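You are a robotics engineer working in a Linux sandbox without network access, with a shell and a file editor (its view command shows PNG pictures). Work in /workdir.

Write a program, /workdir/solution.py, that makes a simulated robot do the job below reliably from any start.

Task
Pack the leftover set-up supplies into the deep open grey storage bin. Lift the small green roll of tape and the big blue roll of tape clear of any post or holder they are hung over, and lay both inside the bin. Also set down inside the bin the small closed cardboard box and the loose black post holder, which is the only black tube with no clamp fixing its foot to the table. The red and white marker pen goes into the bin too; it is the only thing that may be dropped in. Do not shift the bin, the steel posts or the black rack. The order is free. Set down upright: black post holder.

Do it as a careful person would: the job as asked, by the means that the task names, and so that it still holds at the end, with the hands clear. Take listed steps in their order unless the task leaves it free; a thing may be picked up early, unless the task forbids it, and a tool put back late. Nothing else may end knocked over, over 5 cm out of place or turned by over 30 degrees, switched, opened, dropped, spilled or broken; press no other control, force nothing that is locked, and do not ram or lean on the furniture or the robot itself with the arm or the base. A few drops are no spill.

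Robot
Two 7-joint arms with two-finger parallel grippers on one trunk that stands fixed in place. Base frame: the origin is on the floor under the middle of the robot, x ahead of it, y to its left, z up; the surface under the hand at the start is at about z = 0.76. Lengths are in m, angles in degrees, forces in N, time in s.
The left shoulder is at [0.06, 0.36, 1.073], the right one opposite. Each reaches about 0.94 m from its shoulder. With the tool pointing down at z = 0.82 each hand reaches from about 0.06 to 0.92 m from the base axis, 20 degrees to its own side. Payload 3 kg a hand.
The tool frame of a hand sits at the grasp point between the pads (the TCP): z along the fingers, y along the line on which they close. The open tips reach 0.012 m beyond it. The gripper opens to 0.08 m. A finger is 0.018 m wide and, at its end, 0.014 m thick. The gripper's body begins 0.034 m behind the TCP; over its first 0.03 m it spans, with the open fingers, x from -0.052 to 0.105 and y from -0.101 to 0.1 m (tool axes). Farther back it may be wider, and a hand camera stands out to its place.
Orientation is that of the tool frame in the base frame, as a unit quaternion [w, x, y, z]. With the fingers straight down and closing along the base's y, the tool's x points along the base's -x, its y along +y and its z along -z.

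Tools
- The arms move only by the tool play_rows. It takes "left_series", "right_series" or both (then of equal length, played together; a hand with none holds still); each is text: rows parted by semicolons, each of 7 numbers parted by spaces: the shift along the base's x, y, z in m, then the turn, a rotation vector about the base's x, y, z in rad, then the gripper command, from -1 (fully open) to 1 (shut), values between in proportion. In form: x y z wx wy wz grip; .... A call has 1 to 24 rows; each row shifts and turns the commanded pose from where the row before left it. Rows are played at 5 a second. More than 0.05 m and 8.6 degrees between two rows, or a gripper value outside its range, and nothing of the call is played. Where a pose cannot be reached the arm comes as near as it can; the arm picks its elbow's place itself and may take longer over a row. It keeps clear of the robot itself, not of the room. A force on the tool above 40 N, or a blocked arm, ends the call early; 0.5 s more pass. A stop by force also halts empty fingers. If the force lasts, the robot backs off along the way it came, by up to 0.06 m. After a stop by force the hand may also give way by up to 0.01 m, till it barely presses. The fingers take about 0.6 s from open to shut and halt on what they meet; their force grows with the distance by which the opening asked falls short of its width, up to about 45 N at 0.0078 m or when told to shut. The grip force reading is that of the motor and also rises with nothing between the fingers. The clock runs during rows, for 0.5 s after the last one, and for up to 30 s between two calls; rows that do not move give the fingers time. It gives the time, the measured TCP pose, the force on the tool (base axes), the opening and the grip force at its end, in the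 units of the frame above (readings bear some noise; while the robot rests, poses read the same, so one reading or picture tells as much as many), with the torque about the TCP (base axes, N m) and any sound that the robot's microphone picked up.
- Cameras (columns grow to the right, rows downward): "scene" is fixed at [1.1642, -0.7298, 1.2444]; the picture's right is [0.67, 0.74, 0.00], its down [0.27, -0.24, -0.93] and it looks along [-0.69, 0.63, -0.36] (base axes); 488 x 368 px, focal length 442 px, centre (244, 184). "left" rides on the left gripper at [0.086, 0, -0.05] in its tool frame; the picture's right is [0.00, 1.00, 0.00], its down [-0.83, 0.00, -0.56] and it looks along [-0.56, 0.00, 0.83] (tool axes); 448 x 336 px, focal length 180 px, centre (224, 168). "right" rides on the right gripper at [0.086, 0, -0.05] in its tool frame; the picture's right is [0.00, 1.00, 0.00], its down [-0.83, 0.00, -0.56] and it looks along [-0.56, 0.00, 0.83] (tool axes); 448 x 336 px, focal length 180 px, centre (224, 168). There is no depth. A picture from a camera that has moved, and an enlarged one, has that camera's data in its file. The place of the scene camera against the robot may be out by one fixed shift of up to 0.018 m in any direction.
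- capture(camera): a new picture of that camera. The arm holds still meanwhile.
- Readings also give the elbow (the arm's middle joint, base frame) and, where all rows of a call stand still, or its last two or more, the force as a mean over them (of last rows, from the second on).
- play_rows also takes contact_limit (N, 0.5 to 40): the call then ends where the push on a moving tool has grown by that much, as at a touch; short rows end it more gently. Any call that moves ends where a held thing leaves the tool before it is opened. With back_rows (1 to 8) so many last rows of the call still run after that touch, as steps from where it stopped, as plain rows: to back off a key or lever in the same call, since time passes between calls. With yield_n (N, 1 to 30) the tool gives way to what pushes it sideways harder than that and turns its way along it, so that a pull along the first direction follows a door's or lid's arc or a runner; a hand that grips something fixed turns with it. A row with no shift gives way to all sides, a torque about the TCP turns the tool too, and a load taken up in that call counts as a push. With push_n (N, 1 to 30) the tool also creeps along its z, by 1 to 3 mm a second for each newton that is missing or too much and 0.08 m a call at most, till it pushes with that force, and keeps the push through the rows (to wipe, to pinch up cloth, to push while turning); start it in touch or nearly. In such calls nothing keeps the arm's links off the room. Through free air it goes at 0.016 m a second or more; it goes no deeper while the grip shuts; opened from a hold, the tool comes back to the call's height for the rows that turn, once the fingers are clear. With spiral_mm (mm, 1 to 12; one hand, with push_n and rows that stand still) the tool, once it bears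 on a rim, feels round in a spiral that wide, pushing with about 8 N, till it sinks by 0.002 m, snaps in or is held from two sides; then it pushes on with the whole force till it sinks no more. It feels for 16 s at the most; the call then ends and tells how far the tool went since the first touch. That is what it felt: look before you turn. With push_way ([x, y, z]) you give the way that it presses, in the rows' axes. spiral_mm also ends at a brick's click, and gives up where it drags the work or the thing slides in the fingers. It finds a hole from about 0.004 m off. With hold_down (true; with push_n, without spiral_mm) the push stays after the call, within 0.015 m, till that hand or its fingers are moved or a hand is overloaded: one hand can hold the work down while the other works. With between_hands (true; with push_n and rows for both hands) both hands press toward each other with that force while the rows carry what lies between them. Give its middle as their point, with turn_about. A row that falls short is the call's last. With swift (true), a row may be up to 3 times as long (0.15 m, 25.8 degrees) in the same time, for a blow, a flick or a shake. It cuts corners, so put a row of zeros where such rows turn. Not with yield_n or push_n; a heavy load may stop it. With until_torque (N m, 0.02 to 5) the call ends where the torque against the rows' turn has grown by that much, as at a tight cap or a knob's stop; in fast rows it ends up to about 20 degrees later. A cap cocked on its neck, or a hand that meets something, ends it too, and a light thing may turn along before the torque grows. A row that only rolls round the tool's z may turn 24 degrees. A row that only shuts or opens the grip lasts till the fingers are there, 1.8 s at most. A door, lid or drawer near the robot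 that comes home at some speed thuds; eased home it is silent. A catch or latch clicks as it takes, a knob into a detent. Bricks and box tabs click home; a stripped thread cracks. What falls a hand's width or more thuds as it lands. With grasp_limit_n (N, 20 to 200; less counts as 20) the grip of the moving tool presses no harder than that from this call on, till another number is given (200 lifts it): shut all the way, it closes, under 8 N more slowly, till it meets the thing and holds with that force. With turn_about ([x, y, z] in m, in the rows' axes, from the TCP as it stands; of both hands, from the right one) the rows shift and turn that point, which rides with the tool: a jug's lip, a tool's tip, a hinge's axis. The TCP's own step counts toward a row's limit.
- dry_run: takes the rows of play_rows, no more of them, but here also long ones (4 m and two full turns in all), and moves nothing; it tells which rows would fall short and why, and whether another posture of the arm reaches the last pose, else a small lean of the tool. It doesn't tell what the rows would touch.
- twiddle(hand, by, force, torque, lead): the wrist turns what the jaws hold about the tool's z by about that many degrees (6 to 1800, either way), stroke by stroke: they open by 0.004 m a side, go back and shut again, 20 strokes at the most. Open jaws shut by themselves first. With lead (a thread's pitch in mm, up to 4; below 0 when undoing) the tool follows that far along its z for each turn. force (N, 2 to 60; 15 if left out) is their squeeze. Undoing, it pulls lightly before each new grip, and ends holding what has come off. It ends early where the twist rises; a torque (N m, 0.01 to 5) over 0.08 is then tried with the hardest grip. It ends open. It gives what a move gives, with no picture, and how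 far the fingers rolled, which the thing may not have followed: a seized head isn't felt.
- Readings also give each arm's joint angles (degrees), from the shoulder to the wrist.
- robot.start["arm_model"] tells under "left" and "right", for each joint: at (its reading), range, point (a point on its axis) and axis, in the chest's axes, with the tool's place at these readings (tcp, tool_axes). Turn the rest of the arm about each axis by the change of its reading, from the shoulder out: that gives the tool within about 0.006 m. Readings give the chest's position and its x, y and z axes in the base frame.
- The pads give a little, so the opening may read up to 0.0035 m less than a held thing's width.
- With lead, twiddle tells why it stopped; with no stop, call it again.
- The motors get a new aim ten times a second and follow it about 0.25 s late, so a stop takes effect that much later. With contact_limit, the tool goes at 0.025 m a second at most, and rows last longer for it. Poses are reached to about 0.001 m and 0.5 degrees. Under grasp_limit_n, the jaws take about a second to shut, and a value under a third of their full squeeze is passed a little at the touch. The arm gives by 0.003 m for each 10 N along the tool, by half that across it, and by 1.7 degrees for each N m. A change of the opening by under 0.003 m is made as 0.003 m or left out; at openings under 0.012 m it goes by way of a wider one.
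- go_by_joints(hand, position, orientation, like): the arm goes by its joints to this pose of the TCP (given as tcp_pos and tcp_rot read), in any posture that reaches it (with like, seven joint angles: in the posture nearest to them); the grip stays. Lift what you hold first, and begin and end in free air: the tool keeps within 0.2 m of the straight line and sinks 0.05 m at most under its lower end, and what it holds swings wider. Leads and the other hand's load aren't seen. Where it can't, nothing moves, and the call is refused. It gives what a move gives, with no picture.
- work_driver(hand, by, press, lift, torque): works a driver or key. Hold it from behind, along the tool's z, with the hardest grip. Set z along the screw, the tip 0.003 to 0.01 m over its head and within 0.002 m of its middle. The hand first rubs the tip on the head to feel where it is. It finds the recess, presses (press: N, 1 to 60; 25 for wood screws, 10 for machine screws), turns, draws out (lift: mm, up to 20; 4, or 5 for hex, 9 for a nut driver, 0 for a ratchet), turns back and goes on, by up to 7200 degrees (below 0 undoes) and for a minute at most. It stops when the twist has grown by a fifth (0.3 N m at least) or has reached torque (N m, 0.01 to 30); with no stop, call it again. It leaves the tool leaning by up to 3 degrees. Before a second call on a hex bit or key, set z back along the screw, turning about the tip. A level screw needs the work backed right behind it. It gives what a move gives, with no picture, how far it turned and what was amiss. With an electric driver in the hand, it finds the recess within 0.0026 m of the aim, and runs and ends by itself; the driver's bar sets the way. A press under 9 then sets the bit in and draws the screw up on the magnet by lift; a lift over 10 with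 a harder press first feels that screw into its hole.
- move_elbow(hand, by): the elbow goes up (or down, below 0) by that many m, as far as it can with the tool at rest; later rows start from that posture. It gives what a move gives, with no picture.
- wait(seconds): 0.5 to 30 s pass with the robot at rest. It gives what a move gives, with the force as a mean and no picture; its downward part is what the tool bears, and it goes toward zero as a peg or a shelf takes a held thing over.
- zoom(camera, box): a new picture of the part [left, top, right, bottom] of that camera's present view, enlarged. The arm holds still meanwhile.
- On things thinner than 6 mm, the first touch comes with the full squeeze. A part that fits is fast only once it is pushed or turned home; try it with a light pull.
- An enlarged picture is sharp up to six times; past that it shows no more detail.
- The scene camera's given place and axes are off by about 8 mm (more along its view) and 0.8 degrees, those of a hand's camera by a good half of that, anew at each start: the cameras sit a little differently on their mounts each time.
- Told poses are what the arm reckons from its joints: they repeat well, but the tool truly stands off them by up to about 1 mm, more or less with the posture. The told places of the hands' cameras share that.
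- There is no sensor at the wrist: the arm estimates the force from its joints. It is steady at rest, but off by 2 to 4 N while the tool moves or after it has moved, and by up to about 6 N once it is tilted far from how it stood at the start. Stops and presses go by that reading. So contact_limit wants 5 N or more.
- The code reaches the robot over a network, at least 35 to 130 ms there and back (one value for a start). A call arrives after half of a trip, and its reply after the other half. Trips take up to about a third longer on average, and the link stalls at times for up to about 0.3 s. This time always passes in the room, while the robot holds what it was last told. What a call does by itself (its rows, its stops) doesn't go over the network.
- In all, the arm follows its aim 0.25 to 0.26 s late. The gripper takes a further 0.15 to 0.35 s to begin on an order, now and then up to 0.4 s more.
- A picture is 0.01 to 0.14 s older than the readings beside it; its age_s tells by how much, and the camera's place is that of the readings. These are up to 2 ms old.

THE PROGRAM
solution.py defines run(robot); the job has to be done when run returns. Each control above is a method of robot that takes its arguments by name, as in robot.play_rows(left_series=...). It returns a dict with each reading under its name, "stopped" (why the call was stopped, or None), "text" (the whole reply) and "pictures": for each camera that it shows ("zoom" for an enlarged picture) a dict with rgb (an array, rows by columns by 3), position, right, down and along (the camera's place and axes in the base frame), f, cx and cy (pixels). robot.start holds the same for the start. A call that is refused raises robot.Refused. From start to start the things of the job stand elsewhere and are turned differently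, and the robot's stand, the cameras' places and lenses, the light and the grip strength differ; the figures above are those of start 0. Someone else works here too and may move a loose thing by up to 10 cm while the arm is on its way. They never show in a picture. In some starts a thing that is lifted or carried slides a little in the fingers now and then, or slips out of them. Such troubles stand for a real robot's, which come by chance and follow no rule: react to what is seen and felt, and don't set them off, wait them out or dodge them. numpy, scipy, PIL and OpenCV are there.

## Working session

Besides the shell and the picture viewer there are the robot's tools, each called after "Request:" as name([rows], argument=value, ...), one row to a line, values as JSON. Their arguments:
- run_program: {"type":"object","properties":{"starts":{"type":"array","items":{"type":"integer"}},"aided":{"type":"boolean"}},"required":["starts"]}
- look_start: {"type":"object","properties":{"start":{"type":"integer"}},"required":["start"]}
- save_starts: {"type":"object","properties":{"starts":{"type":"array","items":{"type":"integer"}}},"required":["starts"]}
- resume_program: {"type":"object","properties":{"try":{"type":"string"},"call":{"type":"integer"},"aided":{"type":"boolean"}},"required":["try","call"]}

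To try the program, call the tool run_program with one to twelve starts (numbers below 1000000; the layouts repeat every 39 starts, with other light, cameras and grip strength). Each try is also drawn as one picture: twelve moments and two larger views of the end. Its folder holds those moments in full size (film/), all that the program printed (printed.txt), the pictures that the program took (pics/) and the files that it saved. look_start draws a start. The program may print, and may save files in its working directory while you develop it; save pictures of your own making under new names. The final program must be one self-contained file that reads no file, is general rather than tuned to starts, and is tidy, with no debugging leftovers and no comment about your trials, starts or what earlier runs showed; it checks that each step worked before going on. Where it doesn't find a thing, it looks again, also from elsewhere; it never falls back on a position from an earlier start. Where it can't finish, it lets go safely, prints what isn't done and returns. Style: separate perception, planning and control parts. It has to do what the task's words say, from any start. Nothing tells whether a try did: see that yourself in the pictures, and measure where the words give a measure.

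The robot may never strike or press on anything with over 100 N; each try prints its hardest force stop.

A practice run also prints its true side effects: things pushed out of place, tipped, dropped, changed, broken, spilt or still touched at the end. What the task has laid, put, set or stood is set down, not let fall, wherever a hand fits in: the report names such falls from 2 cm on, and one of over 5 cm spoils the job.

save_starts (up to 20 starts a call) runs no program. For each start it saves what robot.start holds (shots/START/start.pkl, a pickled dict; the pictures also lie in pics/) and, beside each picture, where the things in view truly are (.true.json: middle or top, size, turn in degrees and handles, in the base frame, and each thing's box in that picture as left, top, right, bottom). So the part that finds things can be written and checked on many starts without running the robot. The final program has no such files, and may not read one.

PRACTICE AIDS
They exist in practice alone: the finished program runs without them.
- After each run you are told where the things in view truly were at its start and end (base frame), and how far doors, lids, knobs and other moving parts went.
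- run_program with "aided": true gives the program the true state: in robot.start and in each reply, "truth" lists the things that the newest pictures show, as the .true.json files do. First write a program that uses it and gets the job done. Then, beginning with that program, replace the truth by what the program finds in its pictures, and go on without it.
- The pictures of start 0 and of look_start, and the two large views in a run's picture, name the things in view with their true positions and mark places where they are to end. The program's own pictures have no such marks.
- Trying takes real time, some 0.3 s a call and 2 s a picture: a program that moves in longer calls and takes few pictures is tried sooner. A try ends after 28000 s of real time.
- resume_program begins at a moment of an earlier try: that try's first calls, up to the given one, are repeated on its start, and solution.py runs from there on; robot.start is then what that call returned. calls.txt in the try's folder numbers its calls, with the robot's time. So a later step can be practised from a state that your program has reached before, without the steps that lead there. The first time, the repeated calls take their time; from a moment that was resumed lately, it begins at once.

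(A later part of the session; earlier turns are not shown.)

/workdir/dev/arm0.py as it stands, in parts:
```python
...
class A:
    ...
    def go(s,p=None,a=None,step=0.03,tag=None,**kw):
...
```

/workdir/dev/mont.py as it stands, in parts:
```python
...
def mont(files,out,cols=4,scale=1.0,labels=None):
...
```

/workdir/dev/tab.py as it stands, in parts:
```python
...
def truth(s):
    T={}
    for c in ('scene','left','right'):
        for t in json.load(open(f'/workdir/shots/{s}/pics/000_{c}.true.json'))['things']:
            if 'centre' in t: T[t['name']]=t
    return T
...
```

```bash
cd /workdir; ls; ls dev runs; cat runs/006_start10/printed.txt | cut -c1-260 | head -120
```

```text
dev
pics
runs
shots
solution.py
start0
dev:
arm0.py
base.py
cal0.py
cal1.py
cal10.pkl
e1.py
e2.py
e3.py
e4.py
g1.py
g2.py
g3.py
geo.py
mont.py
tab.py
v

runs:
003_start10
004_start10
005_start10
006_start10
   STOP stopped in row 13 (right hand): the force on the tool passed its limit at 50 N (the readings are from after the stop); the commanded pose is now the m
park err [101.6 151.8   0.9] [11.9 -0.2  0.3] q [  1 -39  -6 150  -4  68  15] F [3.3, 2.5, -2.9] gap 0.08
pick err [0.1 0.3 0.5] [-0.  -0.  -0.2] q [-11  54   0  80  43  62  54] F [0.5, -2.2, 1.5] gap 0.08
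again err [-0.2  0.2 -0.2] [0.1 0.1 0.4] q [-11  54   0  79  43  63  54] F [-0.6, -2.6, 1.2] gap 0.08
   grip 0.0612 42.9
lifted err [-0.2  0.3  0. ] [-0.3 -0.   0.1] q [-11  37  -1  81  39  75  63] F [-0.6, -3.8, -1.7] gap 0.0612
over err [-0.6  0.2  0.2] [ 0.3  0.2 -0.2] q [ 24  36  29  86 -43  73 -89] F [-2.7, 0.3, -1.2] gap 0.0612
down err [-0.1  0.   0.9] [ 0.1 -0.1 -0.4] q [ 27  51  23  86 -50  60 -80] F [-1.5, -1.1, 1.3] gap 0.0612
    insulating tape (array([0.016, 0.016, 0.036]), 9.0, 12, [0.779, 0.814]) (array([0., 0.]), 0.0)
   grip 0.0722 0.1
    insulating tape (array([0.017, 0.015, 0.013]), 20.0, 0, [0.764, 0.783]) (array([0., 0.]), 0.0)
    insulating tape (array([0.017, 0.015, 0.013]), 20.0, 0, [0.764, 0.783]) (array([0., 0.]), 0.0)
pick err [0.1 0.4 1.2] [-0.1 -0.1 -0.1] q [  3  30  15 116 -29  42 -50] F [-2.6, -0.5, 0.3] gap 0.0552
again err [-0.1  0.1 -0.8] [0.3 0.  0.2] q [  3  30  15 117 -30  41 -50] F [-1.8, 0.8, 0.0] gap 0.0552
   grip 0.0386 43.3
lifted err [-0.5  0.7 -0.1] [0.1 0.  0. ] q [  0  14  20 114 -19  58 -59] F [-1.4, -0.1, -2.8] gap 0.0387
over err [ 0.2  0.  -0.1] [ 0.   0.1 -0.3] q [  25   49   30   65  -36   68 -105] F [-1.0, -1.5, -2.1] gap 0.0387
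   STOP stopped in row 20 (left hand): the force on the tool changed by as much as was asked; the commanded pose now lies on the row's line, as far along as t
down err [ 0.9 -0.6  4.9] [0.1 0.  0.3] q [  27   60   26   67  -40   55 -100] F [-1.1, -2.3, -1.0] gap 0.0387
    tall post holder (array([ 0.048, -0.064,  0.039]), -180.0, 0, [0.764, 0.834]) (array([0., 0.]), 0.0)
   grip 0.0487 0.0
    tall post holder (array([ 0.047, -0.064,  0.039]), -180.0, 0, [0.764, 0.834]) (array([0., 0.]), 0.0)
    tall post holder (array([ 0.047, -0.064,  0.039]), -180.0, 0, [0.764, 0.834]) (array([0., 0.]), 0.0)
pick err [0.5 0.1 0.2] [0.1 0.2 0. ] q [   2   36   16  119  -52   17 -117] F [-2.2, -0.5, 0.7] gap 0.0397
again err [ 0.1  0.2 -0.1] [ 0.2 -0.3  0.3] q [   2   36   17  119  -51   17 -118] F [-1.6, -1.0, 0.9] gap 0.0397
   grip 0.0187 43.0
lifted err [-0.7  0.9  0.2] [ 0.   0.2 -0.2] q [ -14   12   36  124  -24   34 -140] F [-1.4, -1.6, -1.2] gap 0.0186
over err [ 0.2 -0.6  0.2] [-0.1 -0.   0.3] q [  15   33   34   97  -34   42 -107] F [0.3, -1.3, -2.1] gap 0.0186
   STOP stopped in row 24 (left hand): the force on the tool changed by as much as was asked; the commanded pose now lies on the row's line, as far along as t
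down err [ 0.5 -0.5  8.5] [-0.2 -0.1 -0.2] q [ 22  48  23  95 -46  28 -98] F [-1.5, -1.9, -0.6] gap 0.0186
    masking tape (array([0.011, 0.015, 0.034]), -101.0, 10, [0.772, 0.816]) (array([0., 0.]), 0.0)
   grip 0.0266 0.1
    masking tape (array([0.011, 0.013, 0.016]), -101.0, 0, [0.764, 0.789]) (array([0., 0.]), 0.0)
    masking tape (array([0.011, 0.013, 0.016]), -101.0, 0, [0.764, 0.789]) (array([0., 0.]), 0.0)
pick err [ 0.  -0.1 -0.4] [0.3 0.1 0.2] q [-13  30  -1 127   0  22  -6] F [-1.2, -1.6, 0.8] gap 0.0396
again err [ 0.1 -0.2 -0.3] [ 0.4  0.  -0.3] q [-14  30   0 128   1  22  -6] F [-0.9, -2.0, 0.0] gap 0.0396
   grip 0.0156 42.3
lifted err [-0.2 -0.1 -1.2] [0.3 0.  0. ] q [-13   5  -1 126   0  48  -6] F [0.1, -1.9, -2.9] gap 0.0156
over err [-0.6 -0.   1. ] [-0.2 -0.1 -0.1] q [ 18  28  26  97 -14  59 -24] F [-1.5, 0.4, -1.6] gap 0.0156
down err [ 0.1  0.6 -0.3] [-0.1  0.  -0.2] q [ 20  38  22  99 -19  46 -21] F [-1.7, -1.8, 0.9] gap 0.0156
    marker pen (array([-0.001,  0.037,  0.093]), -90.0, 1, [0.844, 0.862]) (array([0., 0.]), 0.0)
   grip 0.0396 0.0
    marker pen (array([-0.   ,  0.037,  0.038]), -90.0, 0, [0.789, 0.807]) (array([0., 0.]), 0.0)
    marker pen (array([-0.   ,  0.037,  0.038]), -90.0, 0, [0.789, 0.807]) (array([0., 0.]), 0.0)
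-70.0
pick err [-0.8 -0.5  0. ] [-0.3 -0.1 -0.2] q [ 17  30 -11 123 -21  26 -83] F [0.4, 0.8, 1.8] gap 0.08
again err [ 0.2  0.3 -0.1] [0.3 0.5 0.3] q [ 18  30 -11 122 -22  27 -83] F [0.4, 0.5, 1.2] gap 0.08
   grip 0.059 23.6
lifted err [ 0.8 -0.1 -0.6] [-0.  -0.1  0.1] q [ 16  10  -8 121 -18  47 -90] F [0.7, 1.0, -2.6] gap 0.059
over err [-0.4 -1.3 -0.5] [ 0.5 -0.  -0.2] q [ 30  15  -7 111  -9  71  11] F [2.0, -1.0, -1.6] gap 0.059
   STOP stopped in row 22 (right hand): the force on the tool changed by as much as was asked; the commanded pose now lies on the row's line, as far along as 
down err [-0.6  0.   4. ] [-0.2  0.   0.3] q [ 31  31  -8 114  -7  52  12] F [1.1, 0.6, -0.7] gap 0.059
    short screw box (array([-0.021, -0.066,  0.035]), -181.0, 12, [0.764, 0.826]) (array([0., 0.]), 0.0)
   grip 0.0681 0.1
    short screw box (array([-0.021, -0.067,  0.029]), -180.0, 0, [0.764, 0.814]) (array([0., 0.]), 0.0)
    short screw box (array([-0.021, -0.067,  0.029]), -180.0, 0, [0.764, 0.814]) (array([0., 0.]), 0.0)
```

```bash
cd /workdir; cat dev/arm0.py dev/e4.py dev/geo.py dev/cal0.py dev/mont.py dev/tab.py dev/g2.py
```

```text
import numpy as np, pickle
from scipy.spatial.transform import Rotation
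def aim(yaw, tilt=0.0, roll=0.0):
    a = np.stack(np.broadcast_arrays(yaw, roll, np.add(tilt, 180.0)), -1).astype(float)
    return Rotation.from_euler("ZXY", a, degrees=True).as_matrix()
def wrap(a): return (a+180)%360-180
def angles(R):
    y,r,t=Rotation.from_matrix(R).as_euler("ZXY",degrees=True); return np.array([y,wrap(t-180),r])
class A:
    def __init__(s,robot,h):
        s.r=robot; s.h=h; s.last=robot.start; s.g=-1; s.yaw=0
    def pose(s):
        q=s.last[s.h+'_tcp_rot']; return np.array(s.last[s.h+'_tcp_pos']),Rotation.from_quat(q[1:]+q[:1]).as_matrix()
    def play(s,rows,**kw):
        for i in range(0,len(rows),24):
            s.last=s.r.play_rows(**{s.h+'_series':';'.join(' '.join('%.6f'%x for x in r) for r in rows[i:i+24])},**kw)
            if s.last['stopped']: print('   STOP',s.last['stopped'][:150]); return False
        return True
    def go(s,p=None,a=None,step=0.03,tag=None,**kw):
        p0,R0=s.pose(); a0=angles(R0); a0[0]=s.yaw+wrap(a0[0]-s.yaw)
        p=p0 if p is None else np.array(p,float); a=a0 if a is None else np.array(a,float); s.yaw=a[0]
        n=int(max(1,np.ceil(np.linalg.norm(p-p0)/step),np.ceil(np.abs(a-a0).sum()/7)))
        t=np.linspace(0,1,n+1)[:,None]; P=p0+t*(p-p0); R=aim(*(a0+t*(a-a0)).T)
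        W=Rotation.from_matrix(R[1:]@R[:-1].transpose(0,2,1)).as_rotvec()
        ok=s.play(np.c_[np.diff(P,axis=0),W,np.full(n,s.g)],**kw)
        p1,R1=s.pose()
        if tag: print(tag,'err',np.round((p1-p)*1000,1),np.round(wrap(angles(R1)-a),1),'q',np.round(s.last[s.h+'_joint angles']).astype(int),'F',s.last[s.h+'_force'],'gap',s.last[s.h+'_finger_gap'])
        return ok
    def grip(s,gap,**kw):
        s.g=1-gap/0.04; s.play([[0,0,0,0,0,0,s.g]]*(1 if gap else 3),**kw); print('   grip',s.last[s.h+'_finger_gap'],s.last[s.h+'_gripper_force'])
    def true(s,n):
        for t in s.last['truth']:
            if t['name']==n and 'centre' in t: return t
def run(robot):
    L=A(robot,'left'); R=A(robot,'right'); Z=0.76
    T={n:L.true(n) for n in ('parts bin','insulating tape','masking tape','tall post holder','short screw box','marker pen')}
    b=T['parts bin']; O=np.r_[b['centre'][:2],Z]; by=b['yaw']; B=Rotation.from_euler('z',by,degrees=True).as_matrix()
    W=lambda u,v,z:O+B@[u,v,z]
    up=lambda p,z=0.22:np.r_[p[:2],Z+z]
    def rep(a,n):
        t=a.true(n); bb=a.true('parts bin')
        print('   ',n,t and (np.round(B.T@(t['centre']-O),3),t['yaw']-by,t['tilt'],t['foot_top_z']),bb and (np.round(B.T@(bb['centre']-O),3)[:2],bb['yaw']-by))
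    def pick(a,p,ang,gap,lift=(0,0,0),**kw):
        a.g=1-gap/0.04; a.go(up(p),ang); a.go(p+[0,0,0.07],ang); robot.capture(camera=a.h); a.go(p,ang,step=0.005,contact_limit=7,tag='pick'); a.go(p,ang,tag='again'); a.grip(0,**kw)
        a.go(p+lift+[0,0,0.012],ang,step=0.004); a.go(up(p+lift),ang,step=0.015,tag='lifted'); robot.capture(camera=a.h)
    def place(a,n,p,ang,gap):
        a.go(up(p),ang,tag='over'); a.go(up(p,0.16),ang); robot.capture(camera=a.h); a.go(p,ang,step=0.005,contact_limit=6,tag='down'); rep(a,n); robot.capture(camera='scene')
        a.grip(gap); a.go(); rep(a,n); a.go(up(p),ang,step=0.02); robot.capture(camera=a.h); a.go(); rep(a,n)
    R.go([0.3,-0.55,1.1],(-30,0,0),tag='park')
    g=np.array(T['insulating tape']['centre']); n=np.array([0,np.sin(np.radians(21)),np.cos(np.radians(21))])
    pick(L,g+n*0.0085+[0,0.001,0],(90,38,0),0.08,lift=np.array([0,-0.002,0]))
    place(L,'insulating tape',W(0.015,0.014,0.044),(by-170,22,-10),0.072)
    h=np.array(T['tall post holder']['centre'])+[-0.0055+0.007,0,0.027]
    pick(L,h,(-90,12,0),0.055,lift=np.array([0.001,-0.002,0]))
    place(L,'tall post holder',W(0.048,-0.065,0.06),(by-180,12,0),0.048)
    gt=B.T@(L.true('insulating tape')['centre']-O)
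    m=np.array(T['masking tape']['centre'])
    pick(L,m+[0,-0.047,0.0115],(-180,15,0),0.04)
    an=(by-190,15,10); d=aim(*an)[:,1]
    place(L,'masking tape',W(min(gt[0],0.01),gt[1]+0.002,0.044)+np.r_[d[:2],0]*0.046,an,0.027)
    k=T['marker pen']; p=np.array(k['centre'])+[0,0,0.005]
    pick(L,p,(k['yaw'],0,0),0.04)
    place(L,'marker pen',W(0,0.036,0.098),(by-90,0,0),0.04)
    L.go([0.35,0.45,1.1],(0,0,0))
    x=T['short screw box']; p=np.array(x['centre'])+[0,0,0.02]
    print(x['yaw'])
    pick(R,p,(x['yaw']+180,15,0),0.08,grasp_limit_n=25)
    place(R,'short screw box',W(-0.021,-0.062,0.05),(by,15,-12),0.068)
import numpy as np, cv2
from scipy.spatial.transform import Rotation
DOWN = np.diag([-1.0, 1.0, -1.0])
def turn(v): return Rotation.from_rotvec(v).as_matrix()
def aim(yaw, tilt=0.0, roll=0.0):
    a = np.stack(np.broadcast_arrays(yaw, roll, np.add(tilt, 180.0)), -1).astype(float)
    return Rotation.from_euler("ZXY", a, degrees=True).as_matrix()
def loft(rings, step=0.004):
    pts = []
    def line(a, b): 
        return np.linspace(a, b, int(np.linalg.norm(b - a) / step) + 2)
    rings = np.array(rings, float)
    for ring in rings:
        pts += [line(a, b) for a, b in zip(ring, np.roll(ring, 1, 0))]
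    for lo, hi in zip(rings, rings[1:]):
        pts += [line(a, b) for a, b in zip(lo, hi)]
    return np.vstack(pts)
def slab(x0, x1, y0, y1, z): return [(x0, y0, z), (x1, y0, z), (x1, y1, z), (x0, y1, z)]
def body():
    parts = [loft([slab(-.021, .021, -.096, .096, -.034), slab(-.024, .024, -.102, .102, -.044), slab(-.032, .032, -.102, .102, -.10)]),
             loft([slab(-.052, -.028, -.017, .017, -.046), slab(-.052, -.028, -.017, .017, -.084)]),
             loft([[(x, y, z) for x, z in ((.097, -.0495), (.1105, -.0685), (.091, -.082), (.078, -.063))] for y in (-.013, .013)], .002),
             loft([slab(0, 0, -.005, .005, 0)]) * 0 + [0, 0, -.034],
             loft([[(.03, y, -.0895), (.083, y, -.0683)] for y in (-.005, .005)], .002),
             loft([slab(-.04, .04, -.09, 0, -.10), slab(-.04, .04, -.09, 0, -.14)])]
    a = np.radians(np.arange(0, 360, 15))
    parts.append(loft([np.c_[.045 * np.cos(a), .045 * np.sin(a), np.full(len(a), z)] for z in (-.1, -.2)], .006))
    return np.vstack(parts)
def fingers(g):
    f = loft([slab(-.009, .009, g / 2, g / 2 + .014, .012), slab(-.0105, .0105, g / 2, g / 2 + .026, -.024), slab(-.0105, .0105, g / 2, g / 2 + .026, -.034)])
    return np.vstack([f, f * [1, -1, 1]])
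def binh(u, v, m):
    u = np.abs(u)
    side = np.clip((u + m - .069) / .003, 0, 1) * .125
    back = (v + m > .109) * .125
    front = (v - m < -.109) * np.where(u + m > .062, .125, .069)
    return np.where((u - m < .075) & (np.abs(v) - m < .1175), np.maximum(np.maximum(side, back), np.maximum(front, .004)), 0)
if __name__=='__main__':
    print(np.round(aim(0),2), np.round(aim(30,20,10),3))
    B=body(); print(len(B))
    P=np.vstack([B,fingers(0.03)])
    for m in (0.002,0.003,0.004):
      for u,v,roll in ((0,0,0),(.008,0,0),(.014,0,0),(.02,0,0),(.034,0,0),(.008,.014,10),(.014,.014,10),(.008,-.025,-10),(.016,-.025,-10)):
        res=[]
        for psi in (-10,-5,0,5,10):
            for th in range(0,40,2):
                Q=P@aim(180+psi,th,-roll).T
                res.append((round(float((binh(Q[:,0]+u,Q[:,1]+v,m)-Q[:,2]).max()),4),psi,th))
        res.sort(); print(m,u,v,roll,res[:2],[r for r in res if r[1]==0][:2])
from base import *
import cv2
from scipy.optimize import least_squares
from scipy.spatial import cKDTree
from scipy import ndimage as ndi
def corr(p,c):
    A=np.stack([p['right'],p['down'],p['along']],1)
    U,_,Vt=np.linalg.svd(A);A=U@Vt
    A2=A@rv(c[3:6]); q=dict(p); q['position']=p['position']+A@c[:3]; q['right'],q['down'],q['along']=A2.T
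    return q
def hit(p,uv,z):
    d=((uv[...,0:1]-p['cx'])*p['right']+(uv[...,1:2]-p['cy'])*p['down'])/p['f']+p['along']
    return p['position']+d*((z-p['position'][2])/d[...,2:3])
def holes(p,z=0.76,res=0.001,half=0.3):
    c=p['position'][:2]; n=int(2*half/res)
    gx,gy=np.meshgrid(np.arange(n)*res+c[0]-half,np.arange(n)*res+c[1]-half,indexing='ij')
    X=np.stack([gx,gy,np.full_like(gx,z)],-1)
    uv=proj(p,X).astype(np.float32)-0.5
    g=np.log(p['rgb'].astype(np.float32).mean(2)+4)
    o=cv2.remap(g,uv[...,0],uv[...,1],cv2.INTER_CUBIC,borderMode=cv2.BORDER_CONSTANT,borderValue=0)
    o[(X-p['position'])@p['along']<0.05]=0
    d=cv2.GaussianBlur(o,(0,0),5)-cv2.GaussianBlur(o,(0,0),1.8)
    pk=np.argwhere((d==ndi.maximum_filter(d,11))&(d>0.06)); pk=pk[(pk>12).all(1)&(pk<n-13).all(1)]
    s=cv2.GaussianBlur(o,(0,0),1.5); a=np.arange(16)*np.pi/8
    ring=s[np.rint(pk[:,0:1]+11*np.cos(a)).astype(int),np.rint(pk[:,1:2]+11*np.sin(a)).astype(int)]
    pk=pk[(ring.std(1)<0.1)&(ring.min(1)>s[pk[:,0],pk[:,1]]+0.08)]
    i,j=pk.T
    di=0.5*(d[i-1,j]-d[i+1,j])/(d[i-1,j]-2*d[i,j]+d[i+1,j]); dj=0.5*(d[i,j-1]-d[i,j+1])/(d[i,j-1]-2*d[i,j]+d[i,j+1])
    return proj(p,np.stack([(i+di)*res+c[0]-half,(j+dj)*res+c[1]-half,np.full(len(i),z)],1))
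def calibrate(V,verbose=True,freez=False):
    U=[holes(p) for p in V]; c=np.zeros(7)
    for gate in (0.013,0.006,0.003,0.002):
        P=[hit(corr(p,c),u,0.76+c[6])[:,:2] for p,u in zip(V,U)]; M=[]
        for a in range(len(V)):
            for b in range(a):
                if len(P[a])==0 or len(P[b])==0: continue
                d,k=cKDTree(P[b]).query(P[a]); ok=d<gate; M.append((a,b,np.nonzero(ok)[0],k[ok]))
        def res(c):
            P=[hit(corr(p,c),u,0.76+c[6])[:,:2] for p,u in zip(V,U)]
            return np.concatenate([(P[a][i]-P[b][k]).ravel()/0.0007 for a,b,i,k in M]+[c[:3]/0.004*3,c[3:6]/0.008*3,c[6:]/(0.01 if freez else 1e-5)])
        r=least_squares(res,c,loss='soft_l1',x_scale=0.001); c=r.x
        if verbose: print(gate,[len(u) for u in U],len(r.fun)//2,np.round(c[:3]*1000,2),np.round(np.degrees(c[3:6]),2),round(c[6]*1000,2),'mad mm',np.median(abs(r.fun))*0.7)
    return c
if __name__=='__main__':
    L=pickle.load(open('../runs/004_start10/log.pkl','rb'))
    st=pickle.load(open('../shots/10/start.pkl','rb'))
    cr=calibrate([st['pictures']['right']]+[L[i] for i in (4,6,8,10)])
    calibrate([st['pictures']['right']]+[L[i] for i in (4,6,8,10)],freez=True)
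    cl=calibrate([st['pictures']['left']]+[L[i] for i in (12,14,16,18,20,22,24)])
    calibrate([st['pictures']['left']]+[L[i] for i in (12,14,16,18,20,22,24)],freez=True)
    pickle.dump((cl,cr),open('cal10.pkl','wb'))
    P=hit(corr(L[12],cl),holes(L[12]),0.76); d,k=cKDTree(P).query(P,3); print('pitch',np.median(d[:,1:]))
import sys
from PIL import Image, ImageDraw
def mont(files,out,cols=4,scale=1.0,labels=None):
    ims=[Image.open(f).convert('RGB') if isinstance(f,str) else Image.fromarray(f) for f in files]
    w=int(max(i.width for i in ims)*scale);h=int(max(i.height for i in ims)*scale)
    rows=(len(ims)+cols-1)//cols
    M=Image.new('RGB',(w*cols,h*rows))
    for k,i in enumerate(ims):
        i=i.resize((int(i.width*scale),int(i.height*scale)),Image.LANCZOS)
        d=ImageDraw.Draw(i); d.text((3,3),str(labels[k]) if labels else str(k),fill=(255,255,0))
        M.paste(i,((k%cols)*w,(k//cols)*h))
    M.save(out)
if __name__=='__main__':
    mont(sys.argv[4:],sys.argv[1],int(sys.argv[2]),float(sys.argv[3]),labels=[f.split('/')[-1] for f in sys.argv[4:]])
import json,pickle,glob,numpy as np
names=["parts bin","masking tape","tall post holder","insulating tape","long optical post","short optical post","post rack","marker pen","short screw box","hex key","cured mirror"]
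def truth(s):
    T={}
    for c in ('scene','left','right'):
        for t in json.load(open(f'/workdir/shots/{s}/pics/000_{c}.true.json'))['things']:
            if 'centre' in t: T[t['name']]=t
    return T
if __name__=='__main__':
  allT={s:truth(s) for s in range(39)}
  alln=set(n for T in allT.values() for n in T)
  print(alln)
  for n in names[:9]:
    print(n)
    for s in range(39):
        t=allT[s].get(n)
        if t: print('  ',s,t['centre'],t.get('size'),t.get('yaw'),t.get('tilt'),t.get('foot_top_z'))
from cal0 import *
from mont import mont
L=pickle.load(open('../runs/004_start10/log.pkl','rb'))
cl,cr=pickle.load(open('cal10.pkl','rb'))
def rect(p,O,a,b,ra,rb,s=3500.,gam=0.7):
    W,Hh=int((ra[1]-ra[0])*s),int((rb[1]-rb[0])*s)
    A,B=np.meshgrid(np.arange(W)/s+ra[0],rb[1]-np.arange(Hh)/s)
    uv=proj(p,O+A[...,None]*a+B[...,None]*b).astype(np.float32)
    im=cv2.remap(p['rgb'],uv[...,0]-.5,uv[...,1]-.5,cv2.INTER_CUBIC); im=(255*(im/255.)**gam).astype(np.uint8); ov=im.copy()
    for k in range(int(np.ceil(ra[0]*100)),int(ra[1]*100)+1):
        x=int((k*0.01-ra[0])*s); cv2.line(ov,(x,0),(x,Hh),(255,255,0),1); cv2.putText(ov,str(k),(x+2,28),0,0.45,(255,255,0),1)
    for k in range(int(np.ceil(rb[0]*100)),int(rb[1]*100)+1):
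        y=int((rb[1]-k*0.01)*s); cv2.line(ov,(0,y),(W,y),(255,255,0),1); cv2.putText(ov,str(k),(2,y-2),0,0.45,(255,255,0),1)
    return cv2.addWeighted(im,0.65,ov,0.35,0)
if __name__=='__main__':
    yaw=np.radians(17); u=np.array([np.cos(yaw),np.sin(yaw),0]); v=np.array([-np.sin(yaw),np.cos(yaw),0]); z=np.array([0,0,1.]); O=np.array([0.578,-0.107,0.76])
    o=[rect(corr(L[i],cr),O+0.125*z,u,v,(-0.085,0.085),(-0.128,0.128),3300) for i in (5,7,9)]
    mont(o,'v/a.png',3,1)
    o=[rect(corr(L[7],cr),O-0.1175*v,u,z,(-0.085,0.085),(-0.01,0.135),3300),rect(corr(L[5],cr),O+0.1145*v,u,z,(-0.085,0.085),(-0.01,0.135),3300),rect(corr(L[9],cr),O-0.1145*v,u,z,(-0.085,0.085),(-0.01,0.135),3300)]
    mont(o,'v/b.png',3,1)
```

```bash
cd /workdir; ls runs/006_start10 runs/006_start10/film runs/006_start10/pics | head -80; python dev/mont.py dev/v/a.png 3 1.0 runs/006_start10/film/*0[0-2]*.png shots/10/pics/000_scene.png shots/10/pics/000_right.png shots/10/pics/000_left.png; python - <<'E'
import sys; sys.path.insert(0,'dev')
from tab import *
T=truth(10)
for n,t in T.items(): print(n,t['centre'],t.get('size'),t.get('yaw'),t.get('foot_top_z'))
E
```

```text
runs/006_start10:
calls.txt
film
film.png
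pics
printed.txt
solution.py

runs/006_start10/film:
00_0s.png
01_12s.png
02_36s.png
03_42s.png
04_66s.png
05_71s.png
06_96s.png
07_102s.png
08_122s.png
09_131s.png
10_162s.png
11_174s.png

runs/006_start10/pics:
000_left.json
000_left.png
000_right.json
000_right.png
000_scene.json
000_scene.png
005_left.json
005_left.png
013_left.json
013_left.png
018_left.json
018_left.png
021_scene.json
021_scene.png
025_left.json
025_left.png
030_left.json
030_left.png
038_left.json
038_left.png
041_left.json
041_left.png
044_scene.json
044_scene.png
048_left.json
048_left.png
053_left.json
053_left.png
061_left.json
061_left.png
064_left.json
064_left.png
067_scene.json
067_scene.png
071_left.json
071_left.png
078_left.json
078_left.png
086_left.json
086_left.png
089_left.json
089_left.png
092_scene.json
092_scene.png
096_left.json
096_left.png
102_right.json
102_right.png
109_right.json
109_right.png
113_right.json
113_right.png
115_scene.json
115_scene.png
119_right.json
119_right.png
masking tape [0.62, 0.183, 0.772] [0.112, 0.112, 0.025] -90.0 [0.76, 0.785]
short screw box [0.634, -0.309, 0.785] [0.085, 0.06, 0.05] -70.0 [0.76, 0.81]
insulating tape [0.76, 0.385, 0.784] [0.062, 0.062, 0.019] -90.0 [0.764, 0.804]
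tall post holder [0.615, 0.2, 0.795] [0.032, 0.043, 0.07] -90.0 [0.76, 0.83]
marker pen [0.584, 0.492, 0.769] [0.135, 0.02, 0.018] 8.0 [0.76, 0.778]
parts bin [0.578, -0.107, 0.822] [0.15, 0.235, 0.125] 17.0 [0.76, 0.885]
beam shutter [0.81, -0.292, 0.865] None None None
waveplate lever [0.814, -0.028, 0.854] None None None
hex key [0.735, -0.14, 0.762] [0.095, 0.036, 0.005] -90.0 [0.76, 0.765]
filter wheel [0.834, -0.218, 0.845] None None None
cured mirror [0.733, 0.0, 0.768] [0.035, 0.035, 0.017] -98.0 [0.76, 0.777]
upper mirror knob [0.767, 0.168, 0.862] None None None
```

View /workdir/dev/v/a.png

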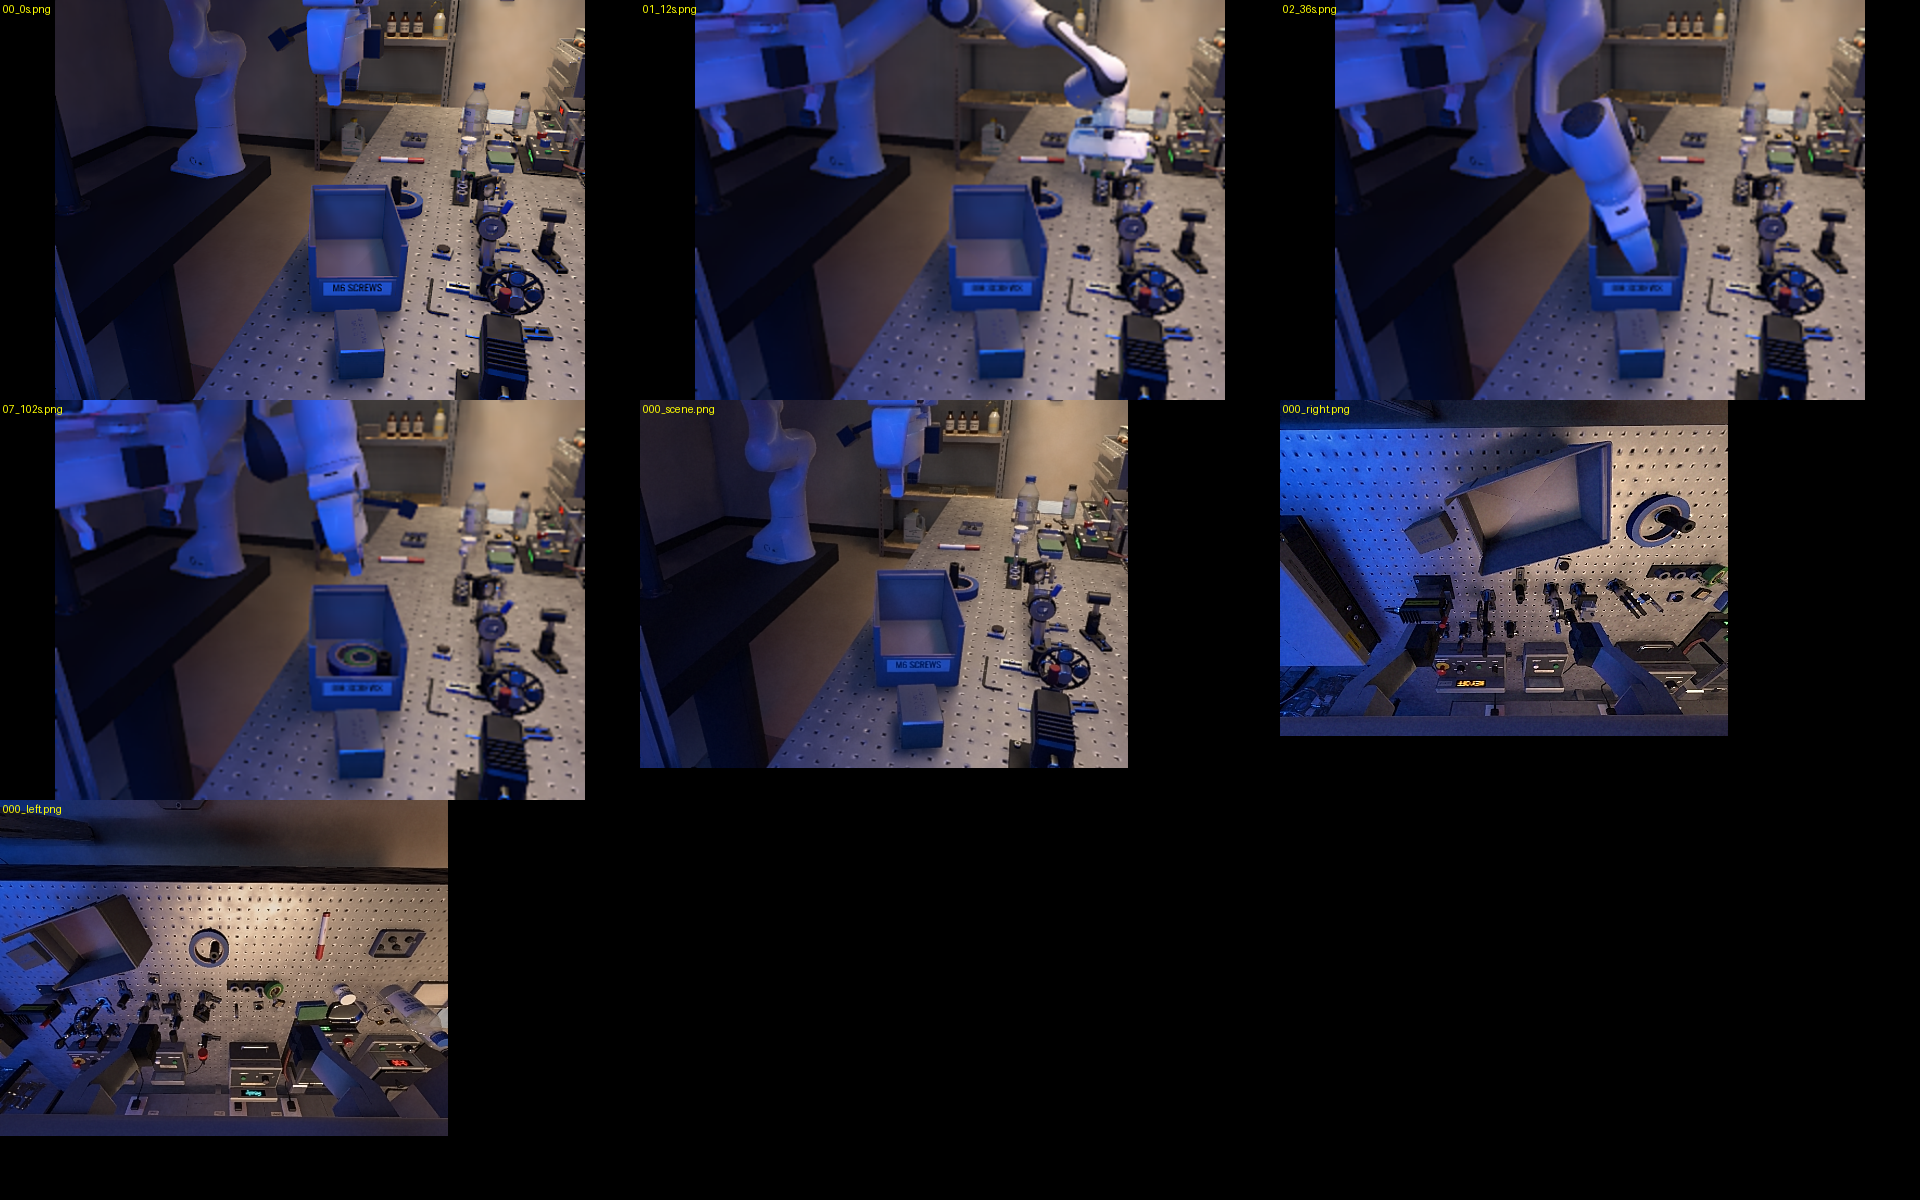

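```bash
cd /workdir; cat > dev/e5.py <<'E'
def run(robot):
    L=A(robot,'left'); R=A(robot,'right'); log=[]
    print(robot.start['right_tcp_pos'],robot.start['left_tcp_pos'])
    def snap(a):
        log.append(robot.capture(camera=a.h)['pictures'][a.h])
    L.go([0.55,0.35,1.15],(0,0,0),tag='l')
    for p,a in (([0.6,-0.2,1.15],(-90,-35,0)),([0.6,-0.2,1.15],(-120,-35,0)),([0.68,-0.2,1.15],(-130,-45,0)),([0.6,-0.2,1.15],(-45,-45,0)),([0.6,-0.2,1.15],(0,-50,0))):
        R.go(p,a,tag='r',step=0.02); snap(R)
    R.go([0.55,-0.25,1.15],(0,0,0))
    for p,a in (([0.6,0.3,1.15],(90,-35,0)),([0.6,0.3,1.15],(120,-35,0)),([0.6,0.3,1.15],(45,-45,0)),([0.6,0.3,1.15],(0,-50,0))):
        L.go(p,a,tag='l',step=0.02); snap(L)
    pickle.dump(log,open('log.pkl','wb'))
E
cat dev/arm0.py dev/e5.py > solution.py
```

```text
(no output)
```

Request:
run_program(starts=[10], aided=true)

```text
start 10: the program ran to its end; ended at 33 s after 20 calls; force stops 0; side effects: none; picture: runs/007_start10/film.png
truly, at the start (base frame, m): masking tape middle [0.62, 0.183, 0.772], turned -90.0 degrees; parts bin top [0.578, -0.107, 0.764], turned 17.0 degrees; short screw box middle [0.634, -0.309, 0.785], turned -70.0 degrees; insulating tape middle [0.76, 0.385, 0.784], turned -90.0 degrees; tall post holder middle [0.615, 0.2, 0.795], turned -90.0 degrees; marker pen middle [0.584, 0.492, 0.769], turned 8.0 degrees; parts bin middle [0.578, -0.107, 0.822], turned 17.0 degrees; beam shutter middle [0.81, -0.292, 0.865], slid to 0.0 (shut 0.0, open 0.025); waveplate lever middle [0.814, -0.028, 0.854], turned to -0.0 degrees (shut 0.0, open 46.0); hex key middle [0.735, -0.14, 0.762], turned -90.0 degrees; filter wheel middle [0.834, -0.218, 0.845], turned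 to 0.0 degrees (shut 0.0, open 270.0); cured mirror middle [0.733, 0.0, 0.768], turned -98.0 degrees; upper mirror knob middle [0.767, 0.168, 0.862], turned to 0.0 degrees (shut 0.0, open 120.0)
truly, at the end (base frame, m): masking tape middle [0.62, 0.183, 0.772], turned -90.0 degrees; parts bin top [0.578, -0.107, 0.764], turned 17.0 degrees; short screw box middle [0.634, -0.309, 0.785], turned -70.0 degrees; insulating tape middle [0.76, 0.385, 0.784], turned -90.0 degrees; tall post holder middle [0.615, 0.2, 0.795], turned -90.0 degrees; marker pen middle [0.584, 0.492, 0.769], turned 8.0 degrees; parts bin middle [0.578, -0.107, 0.822], turned 17.0 degrees; upper mirror knob middle [0.767, 0.168, 0.862], turned to 0.0 degrees (shut 0.0, open 120.0); beam shutter middle [0.81, -0.292, 0.865], slid to 0.0 (shut 0.0, open 0.025); long optical post middle [0.76, 0.379, 0.803], turned -90.0 degrees; lower mirror knob middle [0.791, 0.192, 0.828], turned to 0.0 degrees (shut 0.0, open 120.0); short optical post middle [0.76, 0.34, 0.791], turned -90.0 degrees; post rack middle [0.76, 0.32, 0.773], turned -90.0 degrees; filter wheel middle [0.834, -0.218, 0.845], turned to 0.0 degrees (shut 0.0, open 270.0); hex key middle [0.735, -0.14, 0.762], turned -90.0 degrees; medium optical post middle [0.85, 0.27, 0.79], turned -90.0 degrees
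truly, parts that move: beam shutter slides from 0 (shut) to 25 (open) mm: 0 at the start, 0 to 0 on the way, 0 at the end; waveplate lever turns from 0 (shut) to 46 (open) degrees: -0 at the start, -0 to -0 on the way, -0 at the end; filter wheel turns from 0 (shut) to 270 (open) degrees: 0 at the start, 0 to 0 on the way, 0 at the end; upper mirror knob turns from 0 (shut) to 120 (open) degrees: 0 at the start, 0 to 0 on the way, 0 at the end; lower mirror knob turns from 0 (shut) to 120 (open) degrees: 0 at the start, 0 to 0 on the way, 0 at the end
[0.5696, -0.152, 1.1004] [0.4733, 0.2261, 1.1682]
l err [-0.3 -0.1  0. ] [ 0.   0.1 -0.1] q [  3 -13  -1 121   0  72   1] F [-1.0, -0.1, 0.1] gap 0.08
r err [ 0.4 -0.3  1.2] [ 0.  -0.1  0. ] q [ 53  10 -28  97 -27  90 118] F [0.9, 1.1, -0.7] gap 0.08
r err [-0.3 -0.3 -0.2] [0.1 0.1 0.1] q [ 76  42 -76  81  10 106 119] F [0.9, 1.2, 0.5] gap 0.08
r err [-20.8   0.6  -0.2] [ 2.8  2.6 -0.1] q [ 44  66 -82  31  32 135 118] F [1.6, 0.8, 1.2] gap 0.08
r err [-0.6  0.1 -0.2] [-0.3 -0.2  0.1] q [ 112   65 -105  124   34   50   41] F [0.6, 0.7, -1.3] gap 0.08
r err [ 0.2  1.2 -0.3] [ 0.  -0.1 -0.3] q [ 134   30 -114  140   42    8  -11] F [-0.9, 3.0, 0.6] gap 0.08
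l err [-0.3 -0.4  0.7] [ 0.2 -0.3  0. ] q [ -4   2  22 106 -34  85 116] F [-2.7, 0.5, -0.3] gap 0.08
l err [ 0.5  0.5 -0.2] [-0.4  0.4 -0. ] q [ 78  40 -84  92   7  97 110] F [-2.2, -1.4, -0.8] gap 0.08
l err [ 0.6  0.  -0.4] [ 0.1 -0.2  0.3] q [ 124   34 -117  134  -11   35   63] F [-2.7, -1.6, 0.5] gap 0.08
l err [0.1 0.6 0.4] [-0.   0.2 -0.4] q [ 165   19 -157  148    8    1    2] F [-1.4, -2.3, -1.1] gap 0.08
```

```bash
cd /workdir/dev; python - <<'E'
import pickle,numpy as np
from mont import mont
L=pickle.load(open('../runs/007_start10/log.pkl','rb'))
mont([(255*(p['rgb']/255.)**0.6).astype(np.uint8) for p in L],'v/a.png',3,1.4)
for p in L: print(np.round(p['position'],3),np.round(p['along'],2))
E
```

```text
[ 0.6   -0.101  1.142] [ 0.   -0.94 -0.35]
[ 0.65  -0.114  1.141] [-0.47 -0.81 -0.36]
[ 0.718 -0.122  1.128] [-0.59 -0.77 -0.23]
[ 0.532 -0.131  1.124] [ 0.69 -0.7  -0.18]
[ 0.506 -0.2    1.115] [ 0.99 -0.   -0.1 ]
[0.601 0.201 1.142] [-0.    0.94 -0.35]
[0.651 0.214 1.142] [-0.46  0.81 -0.36]
[0.533 0.233 1.124] [ 0.7   0.69 -0.19]
[0.507 0.301 1.118] [ 0.99 -0.   -0.11]
```

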